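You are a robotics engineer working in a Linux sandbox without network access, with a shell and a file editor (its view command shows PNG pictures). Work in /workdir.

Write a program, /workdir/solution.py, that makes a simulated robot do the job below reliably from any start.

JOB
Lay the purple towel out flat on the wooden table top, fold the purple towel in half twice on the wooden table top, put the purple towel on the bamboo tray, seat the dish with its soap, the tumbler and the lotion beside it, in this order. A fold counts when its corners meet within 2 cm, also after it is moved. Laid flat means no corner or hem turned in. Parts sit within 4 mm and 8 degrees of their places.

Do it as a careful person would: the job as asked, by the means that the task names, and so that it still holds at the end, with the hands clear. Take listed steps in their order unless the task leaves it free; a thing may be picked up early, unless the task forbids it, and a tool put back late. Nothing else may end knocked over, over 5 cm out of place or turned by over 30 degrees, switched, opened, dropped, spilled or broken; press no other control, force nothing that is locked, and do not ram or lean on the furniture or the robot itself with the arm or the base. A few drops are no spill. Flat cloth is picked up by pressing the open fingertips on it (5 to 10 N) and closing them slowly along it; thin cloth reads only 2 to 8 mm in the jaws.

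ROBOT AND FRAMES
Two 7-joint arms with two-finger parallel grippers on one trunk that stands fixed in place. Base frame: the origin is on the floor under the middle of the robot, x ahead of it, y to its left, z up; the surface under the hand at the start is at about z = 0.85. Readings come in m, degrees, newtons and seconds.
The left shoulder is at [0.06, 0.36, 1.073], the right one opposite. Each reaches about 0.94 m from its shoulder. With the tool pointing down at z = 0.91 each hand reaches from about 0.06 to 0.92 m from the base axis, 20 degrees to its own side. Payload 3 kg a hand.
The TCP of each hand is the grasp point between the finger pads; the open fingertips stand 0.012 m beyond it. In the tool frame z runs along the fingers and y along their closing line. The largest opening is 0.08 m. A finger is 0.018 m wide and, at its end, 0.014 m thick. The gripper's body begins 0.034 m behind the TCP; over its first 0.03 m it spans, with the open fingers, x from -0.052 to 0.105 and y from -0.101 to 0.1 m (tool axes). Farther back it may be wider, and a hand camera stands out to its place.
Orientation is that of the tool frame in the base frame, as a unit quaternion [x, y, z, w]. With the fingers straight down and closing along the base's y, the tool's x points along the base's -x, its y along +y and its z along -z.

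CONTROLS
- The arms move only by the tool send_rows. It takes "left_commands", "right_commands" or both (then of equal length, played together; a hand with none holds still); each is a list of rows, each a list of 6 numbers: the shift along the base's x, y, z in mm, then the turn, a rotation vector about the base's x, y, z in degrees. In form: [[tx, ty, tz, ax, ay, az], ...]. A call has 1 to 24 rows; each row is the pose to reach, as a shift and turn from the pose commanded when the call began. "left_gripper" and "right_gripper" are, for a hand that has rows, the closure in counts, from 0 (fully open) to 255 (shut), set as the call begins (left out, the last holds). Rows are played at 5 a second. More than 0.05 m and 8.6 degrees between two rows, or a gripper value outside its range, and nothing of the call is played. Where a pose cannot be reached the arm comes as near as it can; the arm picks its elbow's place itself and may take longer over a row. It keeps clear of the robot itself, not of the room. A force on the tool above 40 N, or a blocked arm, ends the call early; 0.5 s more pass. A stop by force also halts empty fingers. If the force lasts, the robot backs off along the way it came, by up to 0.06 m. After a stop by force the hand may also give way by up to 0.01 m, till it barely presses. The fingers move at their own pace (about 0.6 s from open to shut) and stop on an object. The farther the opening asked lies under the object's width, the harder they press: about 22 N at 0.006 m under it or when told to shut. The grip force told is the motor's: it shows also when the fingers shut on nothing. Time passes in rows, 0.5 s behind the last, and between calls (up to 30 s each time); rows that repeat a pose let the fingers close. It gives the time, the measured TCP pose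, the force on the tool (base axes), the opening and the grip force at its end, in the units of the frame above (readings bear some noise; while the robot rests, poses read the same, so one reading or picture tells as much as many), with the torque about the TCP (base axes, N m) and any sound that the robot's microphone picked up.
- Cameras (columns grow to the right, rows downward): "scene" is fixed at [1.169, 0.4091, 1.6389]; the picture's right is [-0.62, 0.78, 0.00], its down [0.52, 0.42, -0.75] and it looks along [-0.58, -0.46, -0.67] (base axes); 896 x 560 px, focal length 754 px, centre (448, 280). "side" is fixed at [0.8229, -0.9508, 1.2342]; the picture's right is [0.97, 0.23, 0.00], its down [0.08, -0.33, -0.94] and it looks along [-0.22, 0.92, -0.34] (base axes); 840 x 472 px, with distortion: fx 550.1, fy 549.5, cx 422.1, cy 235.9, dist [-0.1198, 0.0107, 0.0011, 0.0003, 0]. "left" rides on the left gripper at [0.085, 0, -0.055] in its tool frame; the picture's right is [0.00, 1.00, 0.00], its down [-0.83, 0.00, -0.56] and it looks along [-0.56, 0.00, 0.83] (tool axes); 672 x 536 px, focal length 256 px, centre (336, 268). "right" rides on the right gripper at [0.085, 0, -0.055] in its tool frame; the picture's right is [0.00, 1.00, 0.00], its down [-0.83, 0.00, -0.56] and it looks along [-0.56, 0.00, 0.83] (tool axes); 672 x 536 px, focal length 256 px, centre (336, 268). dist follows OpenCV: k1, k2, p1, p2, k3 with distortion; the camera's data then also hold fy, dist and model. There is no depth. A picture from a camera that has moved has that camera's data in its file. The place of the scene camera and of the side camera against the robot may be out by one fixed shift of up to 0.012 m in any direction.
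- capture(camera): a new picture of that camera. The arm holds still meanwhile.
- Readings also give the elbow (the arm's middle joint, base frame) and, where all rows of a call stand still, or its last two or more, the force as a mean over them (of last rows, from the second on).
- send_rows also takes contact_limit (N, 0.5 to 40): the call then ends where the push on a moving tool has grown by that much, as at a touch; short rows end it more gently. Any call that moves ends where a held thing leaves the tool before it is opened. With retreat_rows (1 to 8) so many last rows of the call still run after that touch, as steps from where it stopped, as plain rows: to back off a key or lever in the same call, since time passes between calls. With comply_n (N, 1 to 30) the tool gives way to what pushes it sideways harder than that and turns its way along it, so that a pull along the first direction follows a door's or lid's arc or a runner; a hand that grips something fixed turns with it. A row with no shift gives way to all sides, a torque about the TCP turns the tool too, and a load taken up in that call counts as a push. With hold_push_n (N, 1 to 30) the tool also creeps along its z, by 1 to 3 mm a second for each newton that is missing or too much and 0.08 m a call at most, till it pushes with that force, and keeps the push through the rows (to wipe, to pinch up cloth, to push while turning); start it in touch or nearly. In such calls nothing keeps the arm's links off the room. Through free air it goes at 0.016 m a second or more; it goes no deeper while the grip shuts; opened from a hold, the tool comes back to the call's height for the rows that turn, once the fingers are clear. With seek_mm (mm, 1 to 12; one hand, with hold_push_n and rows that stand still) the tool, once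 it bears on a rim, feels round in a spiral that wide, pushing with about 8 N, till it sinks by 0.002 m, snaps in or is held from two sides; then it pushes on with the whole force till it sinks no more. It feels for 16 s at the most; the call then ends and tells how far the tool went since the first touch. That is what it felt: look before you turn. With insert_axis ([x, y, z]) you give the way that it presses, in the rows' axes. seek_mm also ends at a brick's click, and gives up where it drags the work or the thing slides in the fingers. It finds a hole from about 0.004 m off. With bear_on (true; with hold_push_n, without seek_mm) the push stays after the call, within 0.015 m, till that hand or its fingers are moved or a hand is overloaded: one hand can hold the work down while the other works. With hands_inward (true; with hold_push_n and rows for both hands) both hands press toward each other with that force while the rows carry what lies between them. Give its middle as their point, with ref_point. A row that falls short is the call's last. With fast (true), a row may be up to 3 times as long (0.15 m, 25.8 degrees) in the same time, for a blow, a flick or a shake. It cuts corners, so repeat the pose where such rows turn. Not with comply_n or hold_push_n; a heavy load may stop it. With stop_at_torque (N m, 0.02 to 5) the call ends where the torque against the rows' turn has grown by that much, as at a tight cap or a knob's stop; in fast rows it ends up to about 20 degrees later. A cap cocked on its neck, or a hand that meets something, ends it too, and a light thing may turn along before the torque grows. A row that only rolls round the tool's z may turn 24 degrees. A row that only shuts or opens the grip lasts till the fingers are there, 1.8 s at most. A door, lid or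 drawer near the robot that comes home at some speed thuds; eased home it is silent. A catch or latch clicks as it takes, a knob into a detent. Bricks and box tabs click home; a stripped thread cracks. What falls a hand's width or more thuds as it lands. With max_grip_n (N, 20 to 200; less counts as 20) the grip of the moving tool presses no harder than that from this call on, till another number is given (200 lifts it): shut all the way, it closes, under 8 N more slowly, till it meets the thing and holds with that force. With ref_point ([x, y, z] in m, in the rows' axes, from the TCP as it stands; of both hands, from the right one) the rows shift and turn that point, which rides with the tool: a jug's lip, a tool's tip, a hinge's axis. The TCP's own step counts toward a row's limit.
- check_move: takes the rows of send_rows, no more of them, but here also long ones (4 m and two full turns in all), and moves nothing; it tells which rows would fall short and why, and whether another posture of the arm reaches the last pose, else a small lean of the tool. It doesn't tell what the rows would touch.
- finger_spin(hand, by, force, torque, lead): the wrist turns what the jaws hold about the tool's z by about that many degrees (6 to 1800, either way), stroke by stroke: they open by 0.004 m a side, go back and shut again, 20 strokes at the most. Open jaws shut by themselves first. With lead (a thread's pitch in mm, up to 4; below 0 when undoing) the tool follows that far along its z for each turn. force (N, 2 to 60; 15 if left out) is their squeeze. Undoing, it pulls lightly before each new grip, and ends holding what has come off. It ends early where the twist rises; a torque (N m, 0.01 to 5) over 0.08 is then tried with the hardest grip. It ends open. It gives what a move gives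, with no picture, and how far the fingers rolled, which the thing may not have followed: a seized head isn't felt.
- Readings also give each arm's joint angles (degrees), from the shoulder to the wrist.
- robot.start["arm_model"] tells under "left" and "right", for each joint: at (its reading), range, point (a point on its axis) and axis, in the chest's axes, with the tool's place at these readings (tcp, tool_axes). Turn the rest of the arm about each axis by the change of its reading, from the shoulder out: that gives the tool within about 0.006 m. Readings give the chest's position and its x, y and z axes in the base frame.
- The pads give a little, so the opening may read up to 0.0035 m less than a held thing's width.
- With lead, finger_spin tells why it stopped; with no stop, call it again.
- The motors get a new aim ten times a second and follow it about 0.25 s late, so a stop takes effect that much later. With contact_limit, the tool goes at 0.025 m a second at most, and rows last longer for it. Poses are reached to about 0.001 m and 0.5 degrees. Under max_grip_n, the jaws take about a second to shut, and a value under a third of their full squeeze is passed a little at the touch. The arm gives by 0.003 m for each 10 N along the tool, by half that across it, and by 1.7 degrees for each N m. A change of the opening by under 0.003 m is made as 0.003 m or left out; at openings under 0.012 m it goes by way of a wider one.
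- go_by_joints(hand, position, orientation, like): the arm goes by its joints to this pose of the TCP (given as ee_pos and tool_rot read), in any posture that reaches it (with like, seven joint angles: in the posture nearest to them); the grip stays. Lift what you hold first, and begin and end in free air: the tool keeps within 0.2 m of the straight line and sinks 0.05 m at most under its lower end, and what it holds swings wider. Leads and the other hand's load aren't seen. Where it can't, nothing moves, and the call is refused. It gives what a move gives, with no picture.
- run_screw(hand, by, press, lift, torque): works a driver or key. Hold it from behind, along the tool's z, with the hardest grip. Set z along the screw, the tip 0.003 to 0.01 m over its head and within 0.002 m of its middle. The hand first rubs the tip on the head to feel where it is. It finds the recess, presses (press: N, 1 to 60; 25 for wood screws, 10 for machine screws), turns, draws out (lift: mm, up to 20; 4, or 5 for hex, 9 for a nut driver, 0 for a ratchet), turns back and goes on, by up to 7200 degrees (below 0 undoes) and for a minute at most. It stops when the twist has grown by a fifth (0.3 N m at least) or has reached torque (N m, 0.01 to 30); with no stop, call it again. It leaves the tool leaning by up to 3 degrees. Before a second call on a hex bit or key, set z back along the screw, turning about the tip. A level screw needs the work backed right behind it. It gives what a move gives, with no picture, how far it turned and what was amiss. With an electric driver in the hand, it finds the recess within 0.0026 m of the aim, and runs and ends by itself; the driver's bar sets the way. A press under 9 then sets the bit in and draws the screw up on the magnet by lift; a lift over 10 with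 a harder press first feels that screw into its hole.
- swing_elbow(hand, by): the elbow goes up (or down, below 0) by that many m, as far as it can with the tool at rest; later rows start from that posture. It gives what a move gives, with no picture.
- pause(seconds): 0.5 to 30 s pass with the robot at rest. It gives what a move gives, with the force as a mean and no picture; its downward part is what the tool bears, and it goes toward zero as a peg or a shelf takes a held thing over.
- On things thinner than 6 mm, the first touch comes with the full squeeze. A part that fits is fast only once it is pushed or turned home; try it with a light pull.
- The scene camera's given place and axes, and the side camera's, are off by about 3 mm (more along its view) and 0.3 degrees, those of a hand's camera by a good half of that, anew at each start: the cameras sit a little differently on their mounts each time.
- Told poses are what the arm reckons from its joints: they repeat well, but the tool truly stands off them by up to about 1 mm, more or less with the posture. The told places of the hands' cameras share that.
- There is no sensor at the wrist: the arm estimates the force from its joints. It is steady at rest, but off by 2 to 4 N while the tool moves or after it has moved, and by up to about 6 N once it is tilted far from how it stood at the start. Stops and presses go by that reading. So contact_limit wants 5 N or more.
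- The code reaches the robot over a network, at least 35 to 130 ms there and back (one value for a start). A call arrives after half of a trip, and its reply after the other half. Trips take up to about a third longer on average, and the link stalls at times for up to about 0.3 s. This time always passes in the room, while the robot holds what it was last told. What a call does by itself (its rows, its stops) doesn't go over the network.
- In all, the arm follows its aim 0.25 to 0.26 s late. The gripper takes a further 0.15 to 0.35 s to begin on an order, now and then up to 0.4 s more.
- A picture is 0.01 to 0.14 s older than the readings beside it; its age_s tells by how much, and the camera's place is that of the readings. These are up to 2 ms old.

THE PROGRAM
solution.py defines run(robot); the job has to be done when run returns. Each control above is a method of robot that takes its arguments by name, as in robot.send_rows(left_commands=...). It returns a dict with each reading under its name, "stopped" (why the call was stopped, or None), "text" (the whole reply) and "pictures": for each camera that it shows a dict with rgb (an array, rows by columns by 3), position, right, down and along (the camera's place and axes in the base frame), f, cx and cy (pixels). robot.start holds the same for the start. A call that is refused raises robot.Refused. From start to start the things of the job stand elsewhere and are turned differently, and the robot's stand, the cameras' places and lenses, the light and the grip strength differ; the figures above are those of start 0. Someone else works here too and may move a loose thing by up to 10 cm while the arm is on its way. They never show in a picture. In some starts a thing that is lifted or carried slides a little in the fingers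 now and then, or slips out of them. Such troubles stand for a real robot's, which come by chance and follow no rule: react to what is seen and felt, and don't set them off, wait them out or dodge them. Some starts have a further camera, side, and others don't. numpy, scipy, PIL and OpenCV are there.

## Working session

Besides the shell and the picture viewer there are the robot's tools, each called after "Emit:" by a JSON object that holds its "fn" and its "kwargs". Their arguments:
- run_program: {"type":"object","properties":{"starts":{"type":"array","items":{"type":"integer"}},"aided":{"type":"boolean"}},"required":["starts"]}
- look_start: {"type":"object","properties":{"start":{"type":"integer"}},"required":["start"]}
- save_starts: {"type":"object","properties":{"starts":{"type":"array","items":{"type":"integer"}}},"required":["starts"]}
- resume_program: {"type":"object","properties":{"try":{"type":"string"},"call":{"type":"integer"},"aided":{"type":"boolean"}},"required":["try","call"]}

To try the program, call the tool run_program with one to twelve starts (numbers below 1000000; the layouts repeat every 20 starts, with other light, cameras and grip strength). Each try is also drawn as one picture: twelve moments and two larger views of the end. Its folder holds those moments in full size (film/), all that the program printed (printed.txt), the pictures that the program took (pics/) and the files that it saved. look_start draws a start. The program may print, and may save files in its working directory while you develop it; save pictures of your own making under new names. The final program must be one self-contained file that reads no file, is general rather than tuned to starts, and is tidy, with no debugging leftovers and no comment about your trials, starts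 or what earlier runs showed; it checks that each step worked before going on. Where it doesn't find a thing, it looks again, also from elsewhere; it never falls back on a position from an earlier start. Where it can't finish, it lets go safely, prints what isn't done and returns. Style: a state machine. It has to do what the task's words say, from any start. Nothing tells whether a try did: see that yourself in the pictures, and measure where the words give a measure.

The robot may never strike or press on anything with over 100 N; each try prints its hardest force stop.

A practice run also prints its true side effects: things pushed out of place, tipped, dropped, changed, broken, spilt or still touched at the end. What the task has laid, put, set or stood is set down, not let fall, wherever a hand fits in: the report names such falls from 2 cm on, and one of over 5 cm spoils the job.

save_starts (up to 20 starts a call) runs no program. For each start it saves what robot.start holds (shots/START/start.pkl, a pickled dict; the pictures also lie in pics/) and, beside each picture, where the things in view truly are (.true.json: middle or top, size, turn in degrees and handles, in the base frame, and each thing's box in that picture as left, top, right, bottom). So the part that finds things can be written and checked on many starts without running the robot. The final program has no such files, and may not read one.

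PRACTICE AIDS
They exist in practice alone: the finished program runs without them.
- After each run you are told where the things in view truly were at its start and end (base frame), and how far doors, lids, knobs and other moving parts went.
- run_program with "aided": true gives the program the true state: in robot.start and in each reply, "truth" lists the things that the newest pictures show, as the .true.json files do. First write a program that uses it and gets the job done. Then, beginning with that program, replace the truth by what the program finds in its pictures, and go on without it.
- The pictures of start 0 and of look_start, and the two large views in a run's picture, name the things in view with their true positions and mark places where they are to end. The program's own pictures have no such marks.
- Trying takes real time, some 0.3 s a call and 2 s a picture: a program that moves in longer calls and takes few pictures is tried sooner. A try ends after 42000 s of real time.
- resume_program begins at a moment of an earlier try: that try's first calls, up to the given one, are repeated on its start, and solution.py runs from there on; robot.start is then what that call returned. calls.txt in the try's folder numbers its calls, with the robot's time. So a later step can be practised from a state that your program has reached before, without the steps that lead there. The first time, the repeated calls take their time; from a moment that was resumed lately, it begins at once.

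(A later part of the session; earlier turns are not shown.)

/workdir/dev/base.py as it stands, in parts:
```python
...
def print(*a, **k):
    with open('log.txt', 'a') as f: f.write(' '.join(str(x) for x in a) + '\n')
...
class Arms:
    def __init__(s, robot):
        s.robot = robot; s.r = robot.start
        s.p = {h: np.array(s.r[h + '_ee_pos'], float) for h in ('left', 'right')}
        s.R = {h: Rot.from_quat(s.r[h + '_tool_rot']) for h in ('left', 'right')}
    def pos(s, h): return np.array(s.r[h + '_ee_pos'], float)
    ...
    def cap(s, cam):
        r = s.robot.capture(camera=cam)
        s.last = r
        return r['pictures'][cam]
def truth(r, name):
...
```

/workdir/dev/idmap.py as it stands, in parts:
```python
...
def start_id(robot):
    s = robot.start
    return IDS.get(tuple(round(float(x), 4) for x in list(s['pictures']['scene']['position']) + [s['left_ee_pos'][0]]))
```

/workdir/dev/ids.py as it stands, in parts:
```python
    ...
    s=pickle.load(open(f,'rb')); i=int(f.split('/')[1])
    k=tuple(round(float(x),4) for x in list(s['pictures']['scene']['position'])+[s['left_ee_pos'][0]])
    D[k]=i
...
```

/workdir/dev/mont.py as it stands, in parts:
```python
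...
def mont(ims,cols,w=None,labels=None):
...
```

```bash
cd /workdir
cat > dev/rect.py <<'E'
import sys,json,cv2,numpy as np
def load(f):
    j=json.load(open(f.replace('.png','.json'))); j['rgb']=cv2.imread(f)[:,:,::-1].copy(); return j
def proj(c,P):
    d=np.asarray(P,float)-c['position']; z=d@np.array(c['along'])
    return np.stack([c['cx']+c['f']*(d@np.array(c['right']))/z, c['cy']+c.get('fy',c['f'])*(d@np.array(c['down']))/z],-1)
def ortho(c,x0,x1,y0,y1,z,res=0.0005):
    """up = +x, left = +y"""
    X,Y=np.meshgrid(np.arange(x1,x0,-res),np.arange(y1,y0,-res),indexing='ij')
    uv=proj(c,np.stack([X,Y,np.full_like(X,z)],-1)).astype(np.float32)
    return cv2.remap(c['rgb'],uv[...,0]-.5,uv[...,1]-.5,cv2.INTER_CUBIC)
def grid(im,x1,y1,res,ox=0,oy=0,step=0.02):
    im=im.copy()
    for k in range(-60,60):
        r=int(round((x1-(ox+k*step))/res)); c=int(round((y1-(oy+k*step))/res))
        if 0<=r<im.shape[0]: cv2.line(im,(0,r),(12,r),(0,0,255),1); cv2.putText(im,'%d'%(k*step*1000),(14,r+4),0,0.35,(0,0,255),1)
        if 0<=c<im.shape[1]: cv2.line(im,(c,0),(c,12),(0,0,255),1); cv2.putText(im,'%d'%(k*step*1000),(c-10,24),0,0.35,(0,0,255),1)
    return im
E
cat runs/003_start15/pics/003_right.json | head -c 900; echo; ls runs/003_start15/pics runs/002_start1/pics | head -60; python3 - <<'E'
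import json,glob
for f in glob.glob('/workdir/shots/15/pics/*.true.json'):
    j=json.load(open(f)); j=j if isinstance(j,list) else j.get('things',j)
    for x in j:
        if any(k in x['name'] for k in('soap','tumbler','lotion','bamboo','goods')): print(x)
    break
E
```

```text
{"position": [0.6406, -0.3206, 1.0317], "right": [0.0037, 1.0, 0.0017], "down": [0.9126, -0.004, 0.409], "along": [0.409, -0.0, -0.9126], "f": 256.3, "cx": 336.0, "cy": 268.0, "age_s": 0.041}
runs/002_start1/pics:
000_left.json
000_left.png
000_right.json
000_right.png
000_scene.json
000_scene.png
000_side.json
000_side.png
002_left.json
002_left.png
003_right.json
003_right.png
005_left.json
005_left.png
006_right.json
006_right.png
010_left.json
010_left.png
011_right.json
011_right.png

runs/003_start15/pics:
000_left.json
000_left.png
000_right.json
000_right.png
000_scene.json
000_scene.png
000_side.json
000_side.png
002_left.json
002_left.png
003_right.json
003_right.png
007_left.json
007_left.png
008_right.json
008_right.png
{'name': 'bamboo tray', 'top': [0.715, -0.166, 0.856], 'size': [0.21, 0.236], 'yaw': -90.0}
{'name': 'ribbed soap dish', 'centre': [0.516, -0.114, 0.864], 'size': [0.056, 0.084, 0.018], 'yaw': -1.0, 'tilt': 0, 'foot_top_z': [0.855, 0.873], 'box': [405, 305, 474, 350]}
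{'name': 'guest soap', 'centre': [0.514, -0.218, 0.867], 'size': [0.044, 0.068, 0.024], 'yaw': -56.0, 'tilt': 0, 'foot_top_z': [0.855, 0.879], 'box': [465, 336, 510, 379]}
{'name': 'teal tumbler', 'centre': [0.513, -0.3, 0.894], 'size': [0.056, 0.056, 0.078], 'yaw': -91.0, 'tilt': 0, 'foot_top_z': [0.855, 0.933], 'box': [512, 324, 565, 408]}
{'name': 'guest lotion bottle', 'centre': [0.513, -0.366, 0.894], 'size': [0.03, 0.03, 0.078], 'yaw': -91.0, 'tilt': 0, 'foot_top_z': [0.855, 0.933], 'box': [563, 357, 599, 433]}
{'name': 'guest goods tray', 'centre': [0.514, -0.226, 0.854], 'size': [0.33, 0.1, 0.009], 'yaw': -91.0, 'tilt': 0, 'foot_top_z': [0.85, 0.859], 'box': [388, 306, 628, 460]}
{'name': 'bamboo guest tray', 'centre': [0.715, -0.22, 0.863], 'size': [0.33, 0.25, 0.026], 'yaw': -90.0, 'tilt': 0, 'foot_top_z': [0.85, 0.876], 'box': [455, 257, 750, 413]}
```

```bash
cd /workdir; python3 - <<'E'
import sys; sys.path.insert(0,'dev')
from rect import *; from mont import mont
ims=[]
c=load('runs/003_start15/pics/003_right.png'); ox,oy=0.715,-0.22
ims.append(c['rgb'][:,:,::-1])
for z in (0.856,0.866):
    im=ortho(c,ox-.14,ox+.14,oy-.18,oy-0.02,z,0.0004); ims.append(grid(im,ox+.14,oy-0.02,0.0004,ox,oy)[:,:,::-1])
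H=max(i.shape[0] for i in ims); cv2.imwrite('/tmp/m.png',np.hstack([np.pad(i,((0,H-i.shape[0]),(0,4),(0,0))) for i in ims]))
E
```

```text
(no output)
```

View /tmp/m.png

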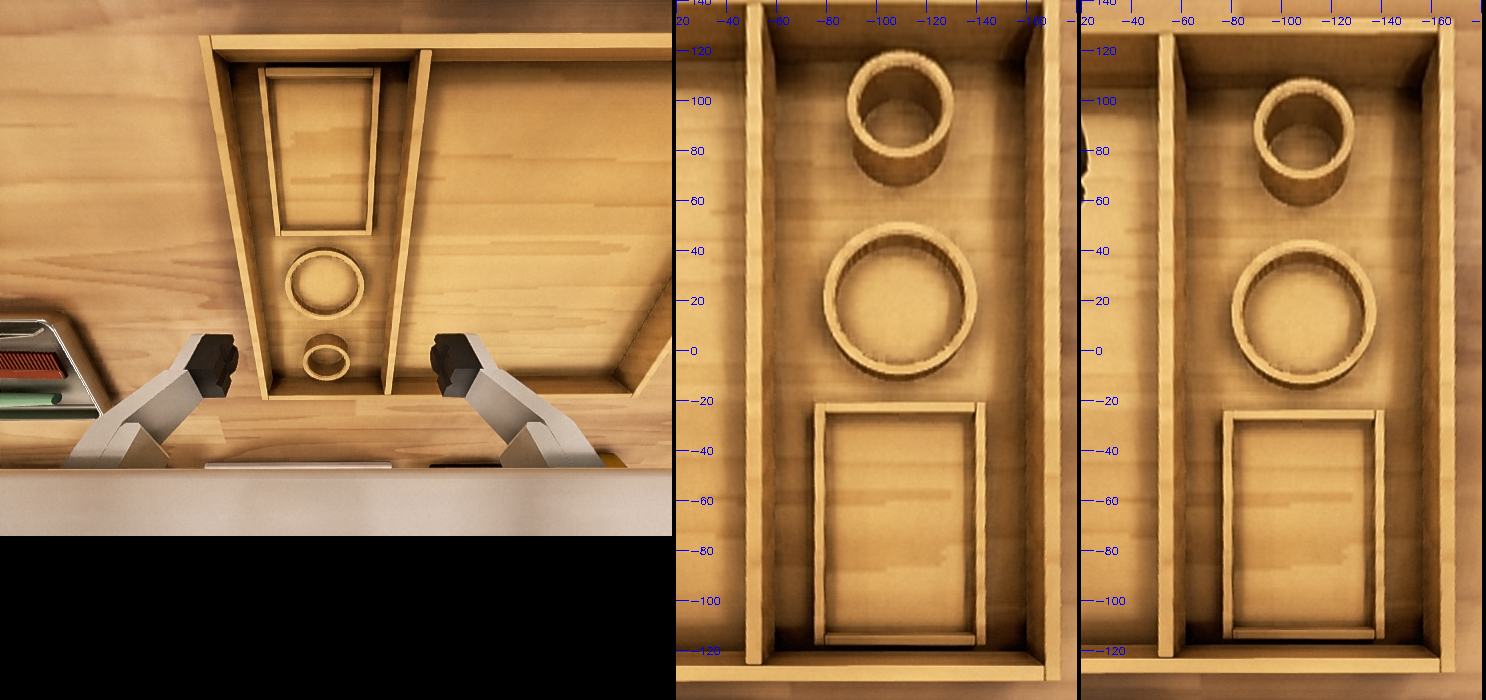

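```bash
cd /workdir; python3 - <<'E'
import sys,pickle,glob,json; sys.path.insert(0,'dev')
from rect import *; from mont import mont
from scipy.spatial.transform import Rotation as Rot
ims=[];lab=[]
def P(c,Pts):
    d=np.asarray(Pts,float)-np.array(c['position']); z=d@np.array(c['along']); x=(d@np.array(c['right']))/z; y=(d@np.array(c['down']))/z
    if 'dist' in c:
        k=c['dist']; r=x*x+y*y; s=1+k[0]*r+k[1]*r*r; x=x*s;y=y*s
    return np.stack([c['cx']+c['f']*x,c['cy']+c.get('fy',c['f'])*y],-1)
best=[]
for s in range(20):
    st=pickle.load(open(f'shots/{s}/start.pkl','rb'))
    for cam in ('side','scene'):
        if cam not in st['pictures']: continue
        c=st['pictures'][cam]
        for h in ('left','right'):
            p=np.array(st[h+'_ee_pos']); R=Rot.from_quat(st[h+'_tool_rot']).as_matrix()
            v=np.array(c['position'])-p; d=np.linalg.norm(v); vt=R.T@v/d
            uv=P(c,[p+R@[0,0,-.04]])[0]; H,W=c['rgb'].shape[:2]
            if 90<uv[0]<W-90 and 70<uv[1]<H-60: best.append((s,cam,h,d,vt,c,p,R))
for ax in (0,1):
    L=sorted(best,key=lambda b:-abs(b[4][ax])+b[3]*0.3)[:2]
    for s,cam,h,d,vt,c,p,R in L:
        a=1-ax; U,Wz=np.meshgrid(np.arange(-.13,.13,.0004),np.arange(-.16,.03,.0004))
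        Q=np.zeros(U.shape+(3,)); Q[...,a]=U; Q[...,2]=Wz
        uv=P(c,p+Q@R.T).astype(np.float32); im=cv2.remap(c['rgb'],uv[...,0]-.5,uv[...,1]-.5,cv2.INTER_CUBIC)[:,:,::-1].copy()
        for k in range(-120,130,20): cv2.line(im,(int((k+130)/.4),0),(int((k+130)/.4),475),(0,255,0),1) if k%40==0 else 0; cv2.putText(im,str(k),(int((k+130)/.4)-10,470),0,.35,(0,0,255),1)
        for k in range(-140,30,20): cv2.line(im,(0,int((k+160)/.4)),(650,int((k+160)/.4)),(0,255,0),1) if k%40==0 else 0; cv2.putText(im,str(k),(0,int((k+160)/.4)),0,.35,(0,0,255),1)
        ims.append(im); lab.append(f'{s} {cam} {h} axis {"xy"[a]} {np.round(vt,2)}')
cv2.imwrite('/tmp/m.png',mont(ims,2,None,lab))
E
```

```text
(no output)
```

View /tmp/m.png

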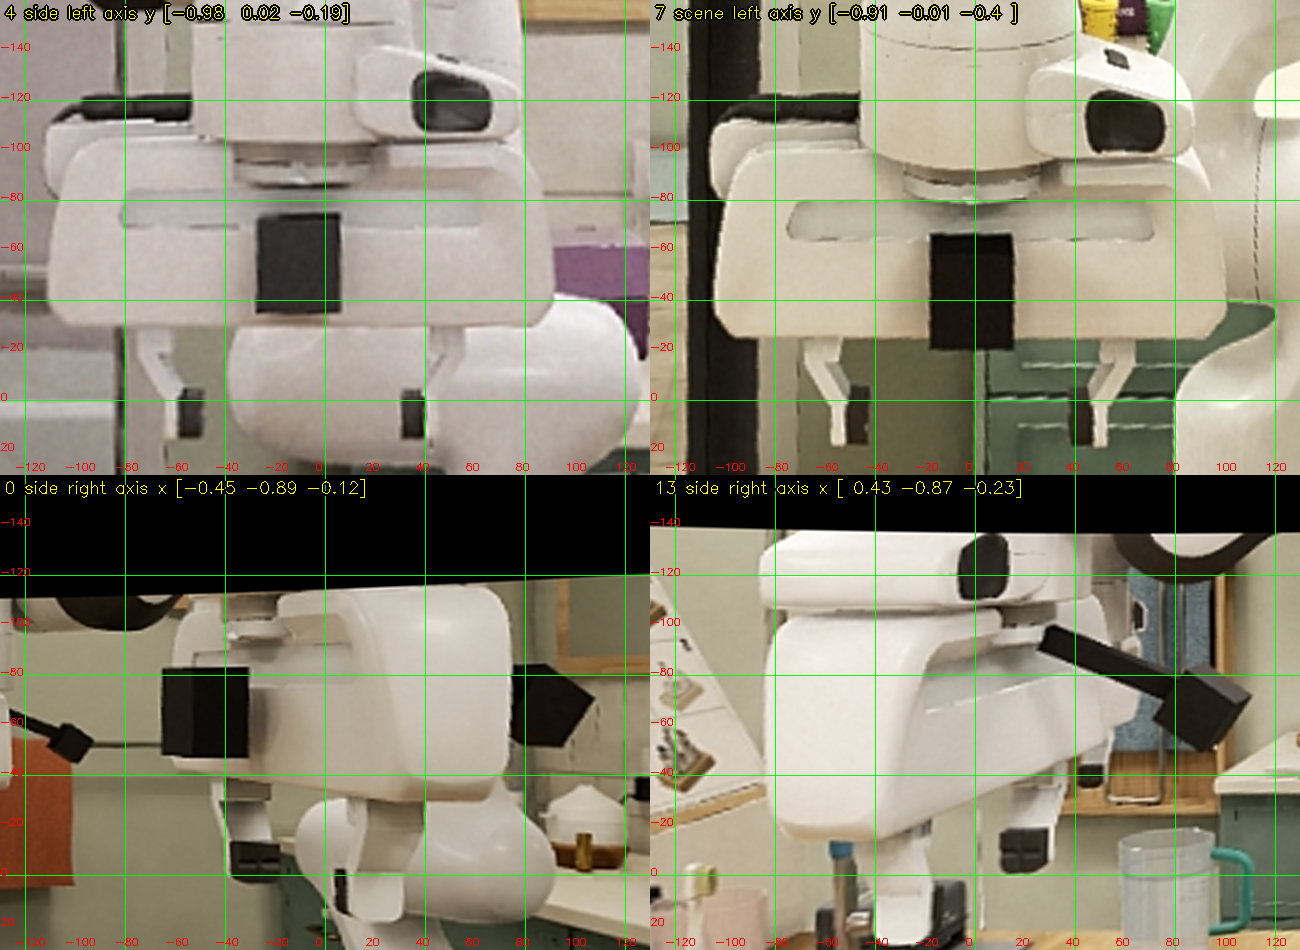

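```bash
cd /workdir
python3 - <<'E'
import json,glob
for s in list(range(20))+[32,45,52,31]:
    allt={}
    for f in glob.glob(f'shots/{s}/pics/*.true.json'):
        j=json.load(open(f)); j=j if isinstance(j,list) else j.get('things',j)
        for x in j: allt[x['name']]=x
    T=allt['wooden table top']['top']; e=T[0]-.4; ty=T[1]; o=f'{s} '
    for n in ('ribbed soap dish','guest soap','teal tumbler','guest lotion bottle','guest goods tray','bamboo guest tray'):
        t=allt.get(n)
        o+=' | '+('%4d %4d %3d y%4d t%d'%((t['centre'][0]-e)*1000,(t['centre'][1]-ty)*1000,(t['foot_top_z'][0]-.85)*1000,t['yaw'],t['tilt']) if t else '-')
    print(o)
E
```

```text
0  |   72   40   5 y   1 t0 |   75  -63   5 y -54 t0 |   77 -145   5 y -89 t0 |   55 -206   5 y -99 t0 |   75  -71   0 y -89 t0 |  279  -70   0 y -90 t0
1  |   81   23   5 y  -2 t0 |   78  -80   5 y -57 t0 |   75 -162   5 y -92 t0 |   73 -228   5 y -92 t0 |   77  -88   0 y -92 t0 |  280  -70   0 y -90 t0
2  |   75   52   5 y   1 t0 |   77  -50   5 y -54 t0 |   62 -141   5 y 179 t0 |   80 -199   5 y -89 t0 |   77  -59   0 y -89 t0 |  280  -70   0 y -90 t0
3  |   84   26   5 y  -2 t0 |   80  -78   5 y -57 t0 |   77 -159   5 y -92 t0 |   75 -225   5 y -92 t0 |   80  -85   0 y -92 t0 |  280  -70   0 y -90 t0
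4  |   71   32   5 y  -3 t0 |   66  -72   5 y -58 t0 |   62 -154   5 y -93 t0 |   58 -220   5 y -93 t0 |   65  -80   0 y -93 t0 |  280  -70   0 y -90 t0
5  |   61   19   5 y   4 t0 |   69  -84   5 y -51 t0 |   76 -167   5 y -86 t0 |   80 -232   5 y -86 t0 |   70  -93   0 y -86 t0 |  280  -70   0 y -90 t0
6  |   84   43   5 y  -5 t0 |   77  -61   5 y -60 t0 |   70 -143   5 y -95 t0 |   65 -208   5 y -95 t0 |   76  -69   0 y -95 t0 |  280  -70   0 y -90 t0
7  |   59   16   5 y   3 t0 |   66  -87   5 y -52 t0 |   71 -168   5 y -87 t0 |   75 -234   5 y -87 t0 |   66  -94   0 y -87 t0 |  280  -70   0 y -90 t0
8  |   80   41   5 y   0 t0 |   80  -62   5 y -55 t0 |   80 -144   5 y -90 t0 |  108 -208   5 y 152 t0 |   80  -70   0 y -90 t0 |  280  -70   0 y -90 t0
9  |   71   24   5 y  -1 t0 |   70  -79   5 y -56 t0 |   69 -161   5 y -91 t0 |   68 -227   5 y -91 t0 |   70  -87   0 y -91 t0 |  280  -70   0 y -90 t0
10  |   77   47   5 y  -3 t0 |   71  -56   5 y -58 t0 |   66 -139   5 y -93 t0 |   62 -205   5 y -93 t0 |   70  -65   0 y -93 t0 |  280  -70   0 y -90 t0
11  |   82   42   5 y  -3 t0 |   76  -60   5 y -58 t0 |   72 -142   5 y -93 t0 |   68 -208   5 y -93 t0 |   76  -68   0 y -93 t0 |  280  -70   0 y -90 t0
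12  |   81   37   5 y  -3 t0 |   75  -67   5 y -58 t0 |   70 -149   5 y -93 t0 |   67 -215   5 y -93 t0 |   74  -74   0 y -93 t0 |  279  -70   0 y -90 t0
13  |   57   38   5 y   2 t0 |   54  -42   5 y  98 t0 |   64 -147   5 y -88 t0 |   59 -219   5 y-165 t0 |   62  -74   0 y -88 t0 |  280  -70   0 y -90 t0
14  |   60   40   5 y   2 t0 |   64  -64   5 y -53 t0 |   67 -146   5 y -88 t0 |   69 -211   5 y -88 t0 |   64  -72   0 y -88 t0 |  280  -70   0 y -90 t0
15  |   81   35   5 y  -1 t0 |   79  -68   5 y -56 t0 |   78 -150   5 y -91 t0 |   78 -216   5 y -91 t0 |   79  -76   0 y -91 t0 |  280  -70   0 y -90 t0
16  |   67   21   5 y  -2 t0 |   63  -82   5 y -57 t0 |   59 -164   5 y -92 t0 |   57 -230   5 y -92 t0 |   62  -90   0 y -92 t0 |  280  -70   0 y -90 t0
17  |   84   15   5 y  -2 t0 |   81  -89   5 y -57 t0 |   78 -170   5 y -92 t0 |   75 -237   5 y -92 t0 |   80  -96   0 y -92 t0 |  279  -70   0 y -90 t0
18  |   74   43   5 y  -4 t0 |   68  -60   5 y -59 t0 |   62 -142   5 y -94 t0 |   57 -208   5 y -94 t0 |   67  -68   0 y -94 t0 |  280  -70   0 y -90 t0
19  |   59   18   5 y   0 t0 |   60  -85   5 y -55 t0 |   60 -167   5 y -90 t0 |   60 -234   5 y -90 t0 |   60  -93   0 y -90 t0 |  280  -70   0 y -90 t0
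32  |   81   37   5 y  -3 t0 |   75  -67   5 y -58 t0 |   71 -149   5 y -93 t0 |   67 -215   5 y -93 t0 |   75  -74   0 y -93 t0 |  279  -70   0 y -90 t0
45  |   61   19   5 y   4 t0 |   69  -84   5 y -51 t0 |   75 -167   5 y -86 t0 |   80 -233   5 y -86 t0 |   70  -93   0 y -86 t0 |  280  -70   0 y -90 t0
52  |   81   37   5 y  -3 t0 |   75  -67   5 y -58 t0 |   71 -149   5 y -93 t0 |   67 -215   5 y -93 t0 |   75  -74   0 y -93 t0 |  279  -70   0 y -90 t0
31  |   82   42   5 y  -3 t0 |   76  -60   5 y -58 t0 |   72 -142   5 y -93 t0 |   68 -208   5 y -93 t0 |   76  -68   0 y -93 t0 |  280  -70   0 y -90 t0
```

```bash
mkdir -p /workdir/src; cd /workdir; cat > src/a_motion.py <<'E'
import math
from dataclasses import dataclass, replace

import cv2
import numpy as np
from scipy.optimize import least_squares, minimize
from scipy.spatial.transform import Rotation

TABLE_Z = 0.85
LEFT, RIGHT = "left", "right"
BOTH = (LEFT, RIGHT)
SHOULDER = {LEFT: np.array([0.06, 0.36]), RIGHT: np.array([0.06, -0.36])}
FULL_OPENING = 0.08
FINGERTIP = 0.012


class StepFailed(Exception):
    """A step did not give the result that the next one needs."""


def vec(*values):
    return np.array(values, float)


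def unit(v):
    return v / np.linalg.norm(v)


def heading(degrees):
    return vec(math.cos(math.radians(degrees)), math.sin(math.radians(degrees)))


def bearing(v):
    return math.degrees(math.atan2(v[1], v[0]))


def left_of(v):
    return vec(-v[1], v[0])


def wrap(degrees, period=360.0, around=0.0):
    return (degrees - around + period / 2) % period - period / 2 + around


# ---------------------------------------------------------------- motion

FINGERS_DOWN = Rotation.from_quat([0, 1, 0, 0])


@dataclass(frozen=True)
class Pose:
    """A tool pose: place, height over the table, turn about the vertical, lean of the fingers.

    At yaw 0 the jaws close along y and the camera is on the robot's side.
    The lean is a horizontal vector, in degrees, toward which the fingers point.
    """
    xy: np.ndarray
    height: float
    yaw: float = 0.0
    lean: np.ndarray = (0.0, 0.0)

    @property
    def point(self):
        return vec(*self.xy, TABLE_Z + self.height)

    @property
    def rotation(self):
        tip = Rotation.from_rotvec([self.lean[1], -self.lean[0], 0], degrees=True)
        return tip * Rotation.from_euler("z", self.yaw, degrees=True) * FINGERS_DOWN

    @staticmethod
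    def measured(point, quaternion, near_yaw):
        rotation = Rotation.from_quat(quaternion)
        fingers = rotation.apply([0, 0, 1])
        spread = math.hypot(fingers[0], fingers[1])
        lean = fingers[:2] / max(spread, 1e-9) * math.degrees(math.atan2(spread, -fingers[2]))
        upright = Rotation.from_rotvec([-lean[1], lean[0], 0], degrees=True) * rotation
        yaw = wrap(bearing(upright.apply([-1, 0, 0])), around=near_yaw)
        return Pose(vec(*point[:2]), point[2] - TABLE_Z, yaw, lean)

    def at(self, height):
        return replace(self, height=height)

    def moved(self, by=(0.0, 0.0), up=0.0):
        return replace(self, xy=self.xy + np.asarray(by), height=self.height + up)

    def toward(self, other, share):
        def mix(a, b):
            return np.asarray(a) + (np.asarray(b) - np.asarray(a)) * share
        return Pose(mix(self.xy, other.xy), float(mix(self.height, other.height)),
                    float(mix(self.yaw, other.yaw)), mix(self.lean, other.lean))

    def rows_to(self, other, step):
        turn = abs(other.yaw - self.yaw) + np.linalg.norm(np.subtract(other.lean, self.lean))
        return max(1, math.ceil(np.linalg.norm(other.point - self.point) / step), math.ceil(turn / 8.0))


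def stretch(hand, xy):
    return float(np.linalg.norm(xy - SHOULDER[hand]))


def lean_needed(hand, xy, height):
    """How far the fingers must lean away from the shoulder to get there."""
    distance = stretch(hand, xy) + np.interp(height, [0.1, 0.2, 0.3, 0.4], [0, 0.02, 0.05, 0.1])
    return float(np.interp(distance, [0.79, 0.84, 0.88, 0.905], [0, 15, 30, 45]))


def within_reach(hand, pose):
    """The pose, leaning outward if it is too far for upright fingers."""
    outward = unit(pose.xy - SHOULDER[hand])
    needed = lean_needed(hand, pose.xy, pose.height)
    missing = max(0.0, needed - np.dot(pose.lean, outward)) if needed else 0.0
    return replace(pose, lean=np.asarray(pose.lean) + outward * missing)


class Arms:
    """Moves both hands through absolute poses and keeps the latest readings."""

    def __init__(self, robot):
        self.robot = robot
        self.pose = {hand: Pose(vec(0, 0), 0) for hand in BOTH}
        self.note(robot.start)

    def note(self, reply):
        self.reply = reply
        for hand in BOTH:
            self.pose[hand] = Pose.measured(
                reply[hand + "_ee_pos"], reply[hand + "_tool_rot"], self.pose[hand].yaw)

    def opening(self, hand):
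        return self.reply[hand + "_opening"]

    def send(self, rows, jaws=None, **options):
        """One call; True if all of it was played."""
        for hand, poses in rows.items():
            now = self.pose[hand]
            options[hand + "_commands"] = [
                [*((pose.point - now.point) * 1000).tolist(),
                 *(pose.rotation * now.rotation.inv()).as_rotvec(degrees=True).tolist()]
                for pose in poses]
            if jaws is not None:
                options[hand + "_gripper"] = round(255 * (1 - min(jaws, FULL_OPENING) / FULL_OPENING))
        self.note(self.robot.send_rows(**options))
        return not self.reply["stopped"] and "out of reach" not in self.reply["text"]

    def try_move(self, *stations, step=0.045, dwell=0, **options):
        """Goes through the stations, each a dict of hand and pose; False if cut short."""
        rows = {hand: [self.pose[hand]] for hand in stations[0]}
        for station in stations:
            count = max(rows[hand][-1].rows_to(pose, step) for hand, pose in station.items())
            for hand, pose in station.items():
                start = rows[hand][-1]
                rows[hand] += [start.toward(pose, (k + 1) / count) for k in range(count)]
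        rows = {hand: poses[1:] + poses[-1:] * dwell for hand, poses in rows.items()}
        total = len(next(iter(rows.values())))
        size = math.ceil(total / math.ceil(total / 24))
        for first in range(0, total, size):
            if not self.send({hand: poses[first:first + size] for hand, poses in rows.items()}, **options):
                return False
            options.pop("jaws", None)
        return True

    def move(self, *stations, **options):
        if not self.try_move(*stations, **options):
            raise StepFailed(self.reply["stopped"] or "a pose was out of reach")

    def stay(self, hands, rows=1, **options):
        return self.send({hand: [self.pose[hand]] * rows for hand in hands}, **options)

    def raised(self, hands, up, by=(0.0, 0.0)):
        return {hand: self.pose[hand].moved(by, up) for hand in hands}
E
cat > dev/log.py <<'E'


def log(*a):
    with open('log.txt', 'a') as f: f.write(' '.join(str(x) for x in a) + '\n')
def mm(v): return np.round(np.array(v) * 1000).astype(int).tolist()
def m1(v): return np.round(np.array(v) * 1000, 1).tolist()
def truth(r, name):
    for t in r.get('truth', []):
        if t['name'] == name: return t
_send = Arms.send
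def _logged(self, rows, jaws=None, **o):
    ok = _send(self, rows, jaws, **o)
    if not ok: log('   !!', 't%.0f' % self.reply['time'], (self.reply['stopped'] or '')[:90], [l[:200] for l in self.reply['text'].split('\n') if 'out of reach' in l])
    return ok
Arms.send = _logged
E
cat > dev/o1.py <<'E'
def run(robot):
    A = Arms(robot); sid = start_id(robot); log('start', sid); R = RIGHT
    k = [0, 2, 8, 12, 13, 17, 5, 18].index(sid)
    def cap(tag, cam=R):
        r = robot.capture(camera=cam); cap.r = r; cap.n += 1; log('PIC', cap.n, tag, cam, 'open %.4f' % A.opening(cam), json.dumps({'tcp': A.reply[cam + '_ee_pos'], 'q': A.reply[cam + '_tool_rot'], 'truth': [t for t in r['truth'] if any(w in t['name'] for w in ('soap', 'tumbler', 'lotion', 'bamboo', 'purple', 'goods'))]}))
        return r
    cap.n = 0
    T = truth(robot.start, 'wooden table top')['top']; e = T[0] - 0.4; ty = T[1]
    A.move({LEFT: Pose(vec(0.5, 0.35), 0.32), R: Pose(vec(0.52, -0.28), 0.32)}); cap('V1', LEFT); cap('V1')
    tw = np.array(truth(cap.r, 'purple towel')['centre'][:2]) if truth(cap.r, 'purple towel') else vec(e + 0.13, ty + 0.53)
    A.move({LEFT: Pose(tw + [0.05, 0], 0.14), R: Pose(vec(e + 0.19, ty - 0.07), 0.22)}); cap('V2', LEFT); cap('V2')
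    tray = np.array(truth(cap.r, 'bamboo guest tray')['centre'][:2])
    err = vec(*[(0, 0), (2, 0), (0, 2), (-2, 2), (3, -1), (-1, -3), (0, 0), (-1, 1)][k]) / 1000; dyaw = [0, 0, 1, 0, 2, -1, -2, 0][k]
    opts = {'max_grip_n': 22} if k % 2 else {}
    for name, sx, width, tall, gh in (('ribbed soap dish', -0.0695, 0.056, 0.018, 0.02), ('guest soap', -0.0695, 0.044, 0.024, 0.025), ('teal tumbler', 0.017, 0.056, 0.078, 0.064), ('guest lotion bottle', 0.083, 0.03, 0.078, [0.066, 0.055][k // 2 % 2])):
        A.move({R: Pose(vec(e + 0.14, ty - 0.08), 0.2, A.pose[R].yaw if abs(A.pose[R].yaw) < 100 else 90)}, jaws=0.08); cap('V3')
        t = truth(cap.r, name); xy = np.array(t['centre'][:2]); seat = tray + [sx, -0.108]; pitch = 0; floor = 0.006
        if name == 'ribbed soap dish': yaw, yaw2 = wrap(t['yaw'] + 90, 180, 90), dyaw
        elif name == 'guest soap':
            yaw, yaw2 = wrap(t['yaw'] + 90, 180, 0), 0; pitch = -20 if yaw > 15 else 0; floor = 0.011
            seat = np.array(truth(cap.r, 'ribbed soap dish')['centre'][:2]) if truth(cap.r, 'ribbed soap dish') else seat
        elif name == 'teal tumbler': yaw = yaw2 = 90
        else: yaw = yaw2 = 180; pitch = -lean_needed(R, seat, 0.1) * 1.1
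        G = Pose(xy, 0.005 + gh, yaw, heading(yaw) * pitch); P = Pose(seat + (err if name != 'guest soap' else 0), floor + gh, yaw2, heading(yaw2) * pitch)
        A.move({R: Pose(xy + heading(yaw) * 0.07, 0.125, yaw)}); cap('A ' + name)
        A.move({R: G.at(max(G.height + 0.045, 0.085))}, jaws=min(0.08, width + 0.02)); cap('B ' + name)
        A.try_move({R: G}, step=0.02); cap('B2 ' + name)
        A.stay([R], 2, jaws=0, **opts); log('GRIP', name, A.opening(R), A.reply['right_grasp_force'], A.reply['right_wrist_force'], m1(A.pose[R].point - G.point))
        A.try_move({R: G.moved(up=0.1)}, step=0.03); cap('C ' + name)
        t = truth(cap.r, name); log('  inhand', m1(np.array(t['centre']) - A.pose[R].point), t['yaw'], t['tilt'], A.opening(R))
        A.try_move({R: P.moved(-heading(P.yaw) * -0.06, 0.1)}); cap('D ' + name)
        A.try_move({R: P.moved(up=0.06)}, {R: P.moved(up=0.024)}, step=0.03); cap('D2 ' + name)
        t = truth(cap.r, name); log('  inhand', m1(np.array(t['centre']) - A.pose[R].point), t['yaw'], t['tilt'], A.opening(R), 'tcp err', m1(A.pose[R].xy - P.xy))
        A.try_move({R: P.moved(up=-0.006)}, step=0.004, contact_limit=6); log('  down', m1(A.pose[R].point - P.point), A.reply['right_wrist_force'], 't%.0f' % A.reply['time'])
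        if A.pose[R].height > P.height + 0.002 and name != 'guest soap':
            A.stay([R], 3, hold_push_n=8, seek_mm=5, insert_axis=[0, 0, -1]); log('  seek', m1(A.pose[R].point - P.point), 't%.0f' % A.reply['time'], [l for l in A.reply['text'].split('\n') if not l.startswith(('left', 'right_', 'chest', 'truth'))][:3])
        A.stay([R], 1, jaws=width + 0.008)
        A.try_move({R: A.pose[R].moved(up=0.03)}, {R: A.pose[R].at(0.13)}, step=0.03)
        A.move({R: Pose(seat + heading(yaw2) * (0.07 if yaw2 != 0 else 0.02), 0.13, yaw2)}, jaws=0.08); cap('E ' + name)
        t = truth(cap.r, name); tr = truth(cap.r, 'bamboo guest tray')
        log('PLACED', name, mm(np.array(t['centre'][:2]) - tr['centre'][:2]), t['foot_top_z'], t['yaw'], t['tilt'], 'tray', m1(np.array(tr['centre'][:2]) - tray), tr['yaw'])
    A.move({R: Pose(tray + [0, -0.04], 0.15, 90)}); cap('END')
E
(echo "import json"; cat src/a_motion.py dev/log.py dev/idmap.py dev/o1.py) > solution.py; python3 -c "import solution"
```

```text
(no output)
```

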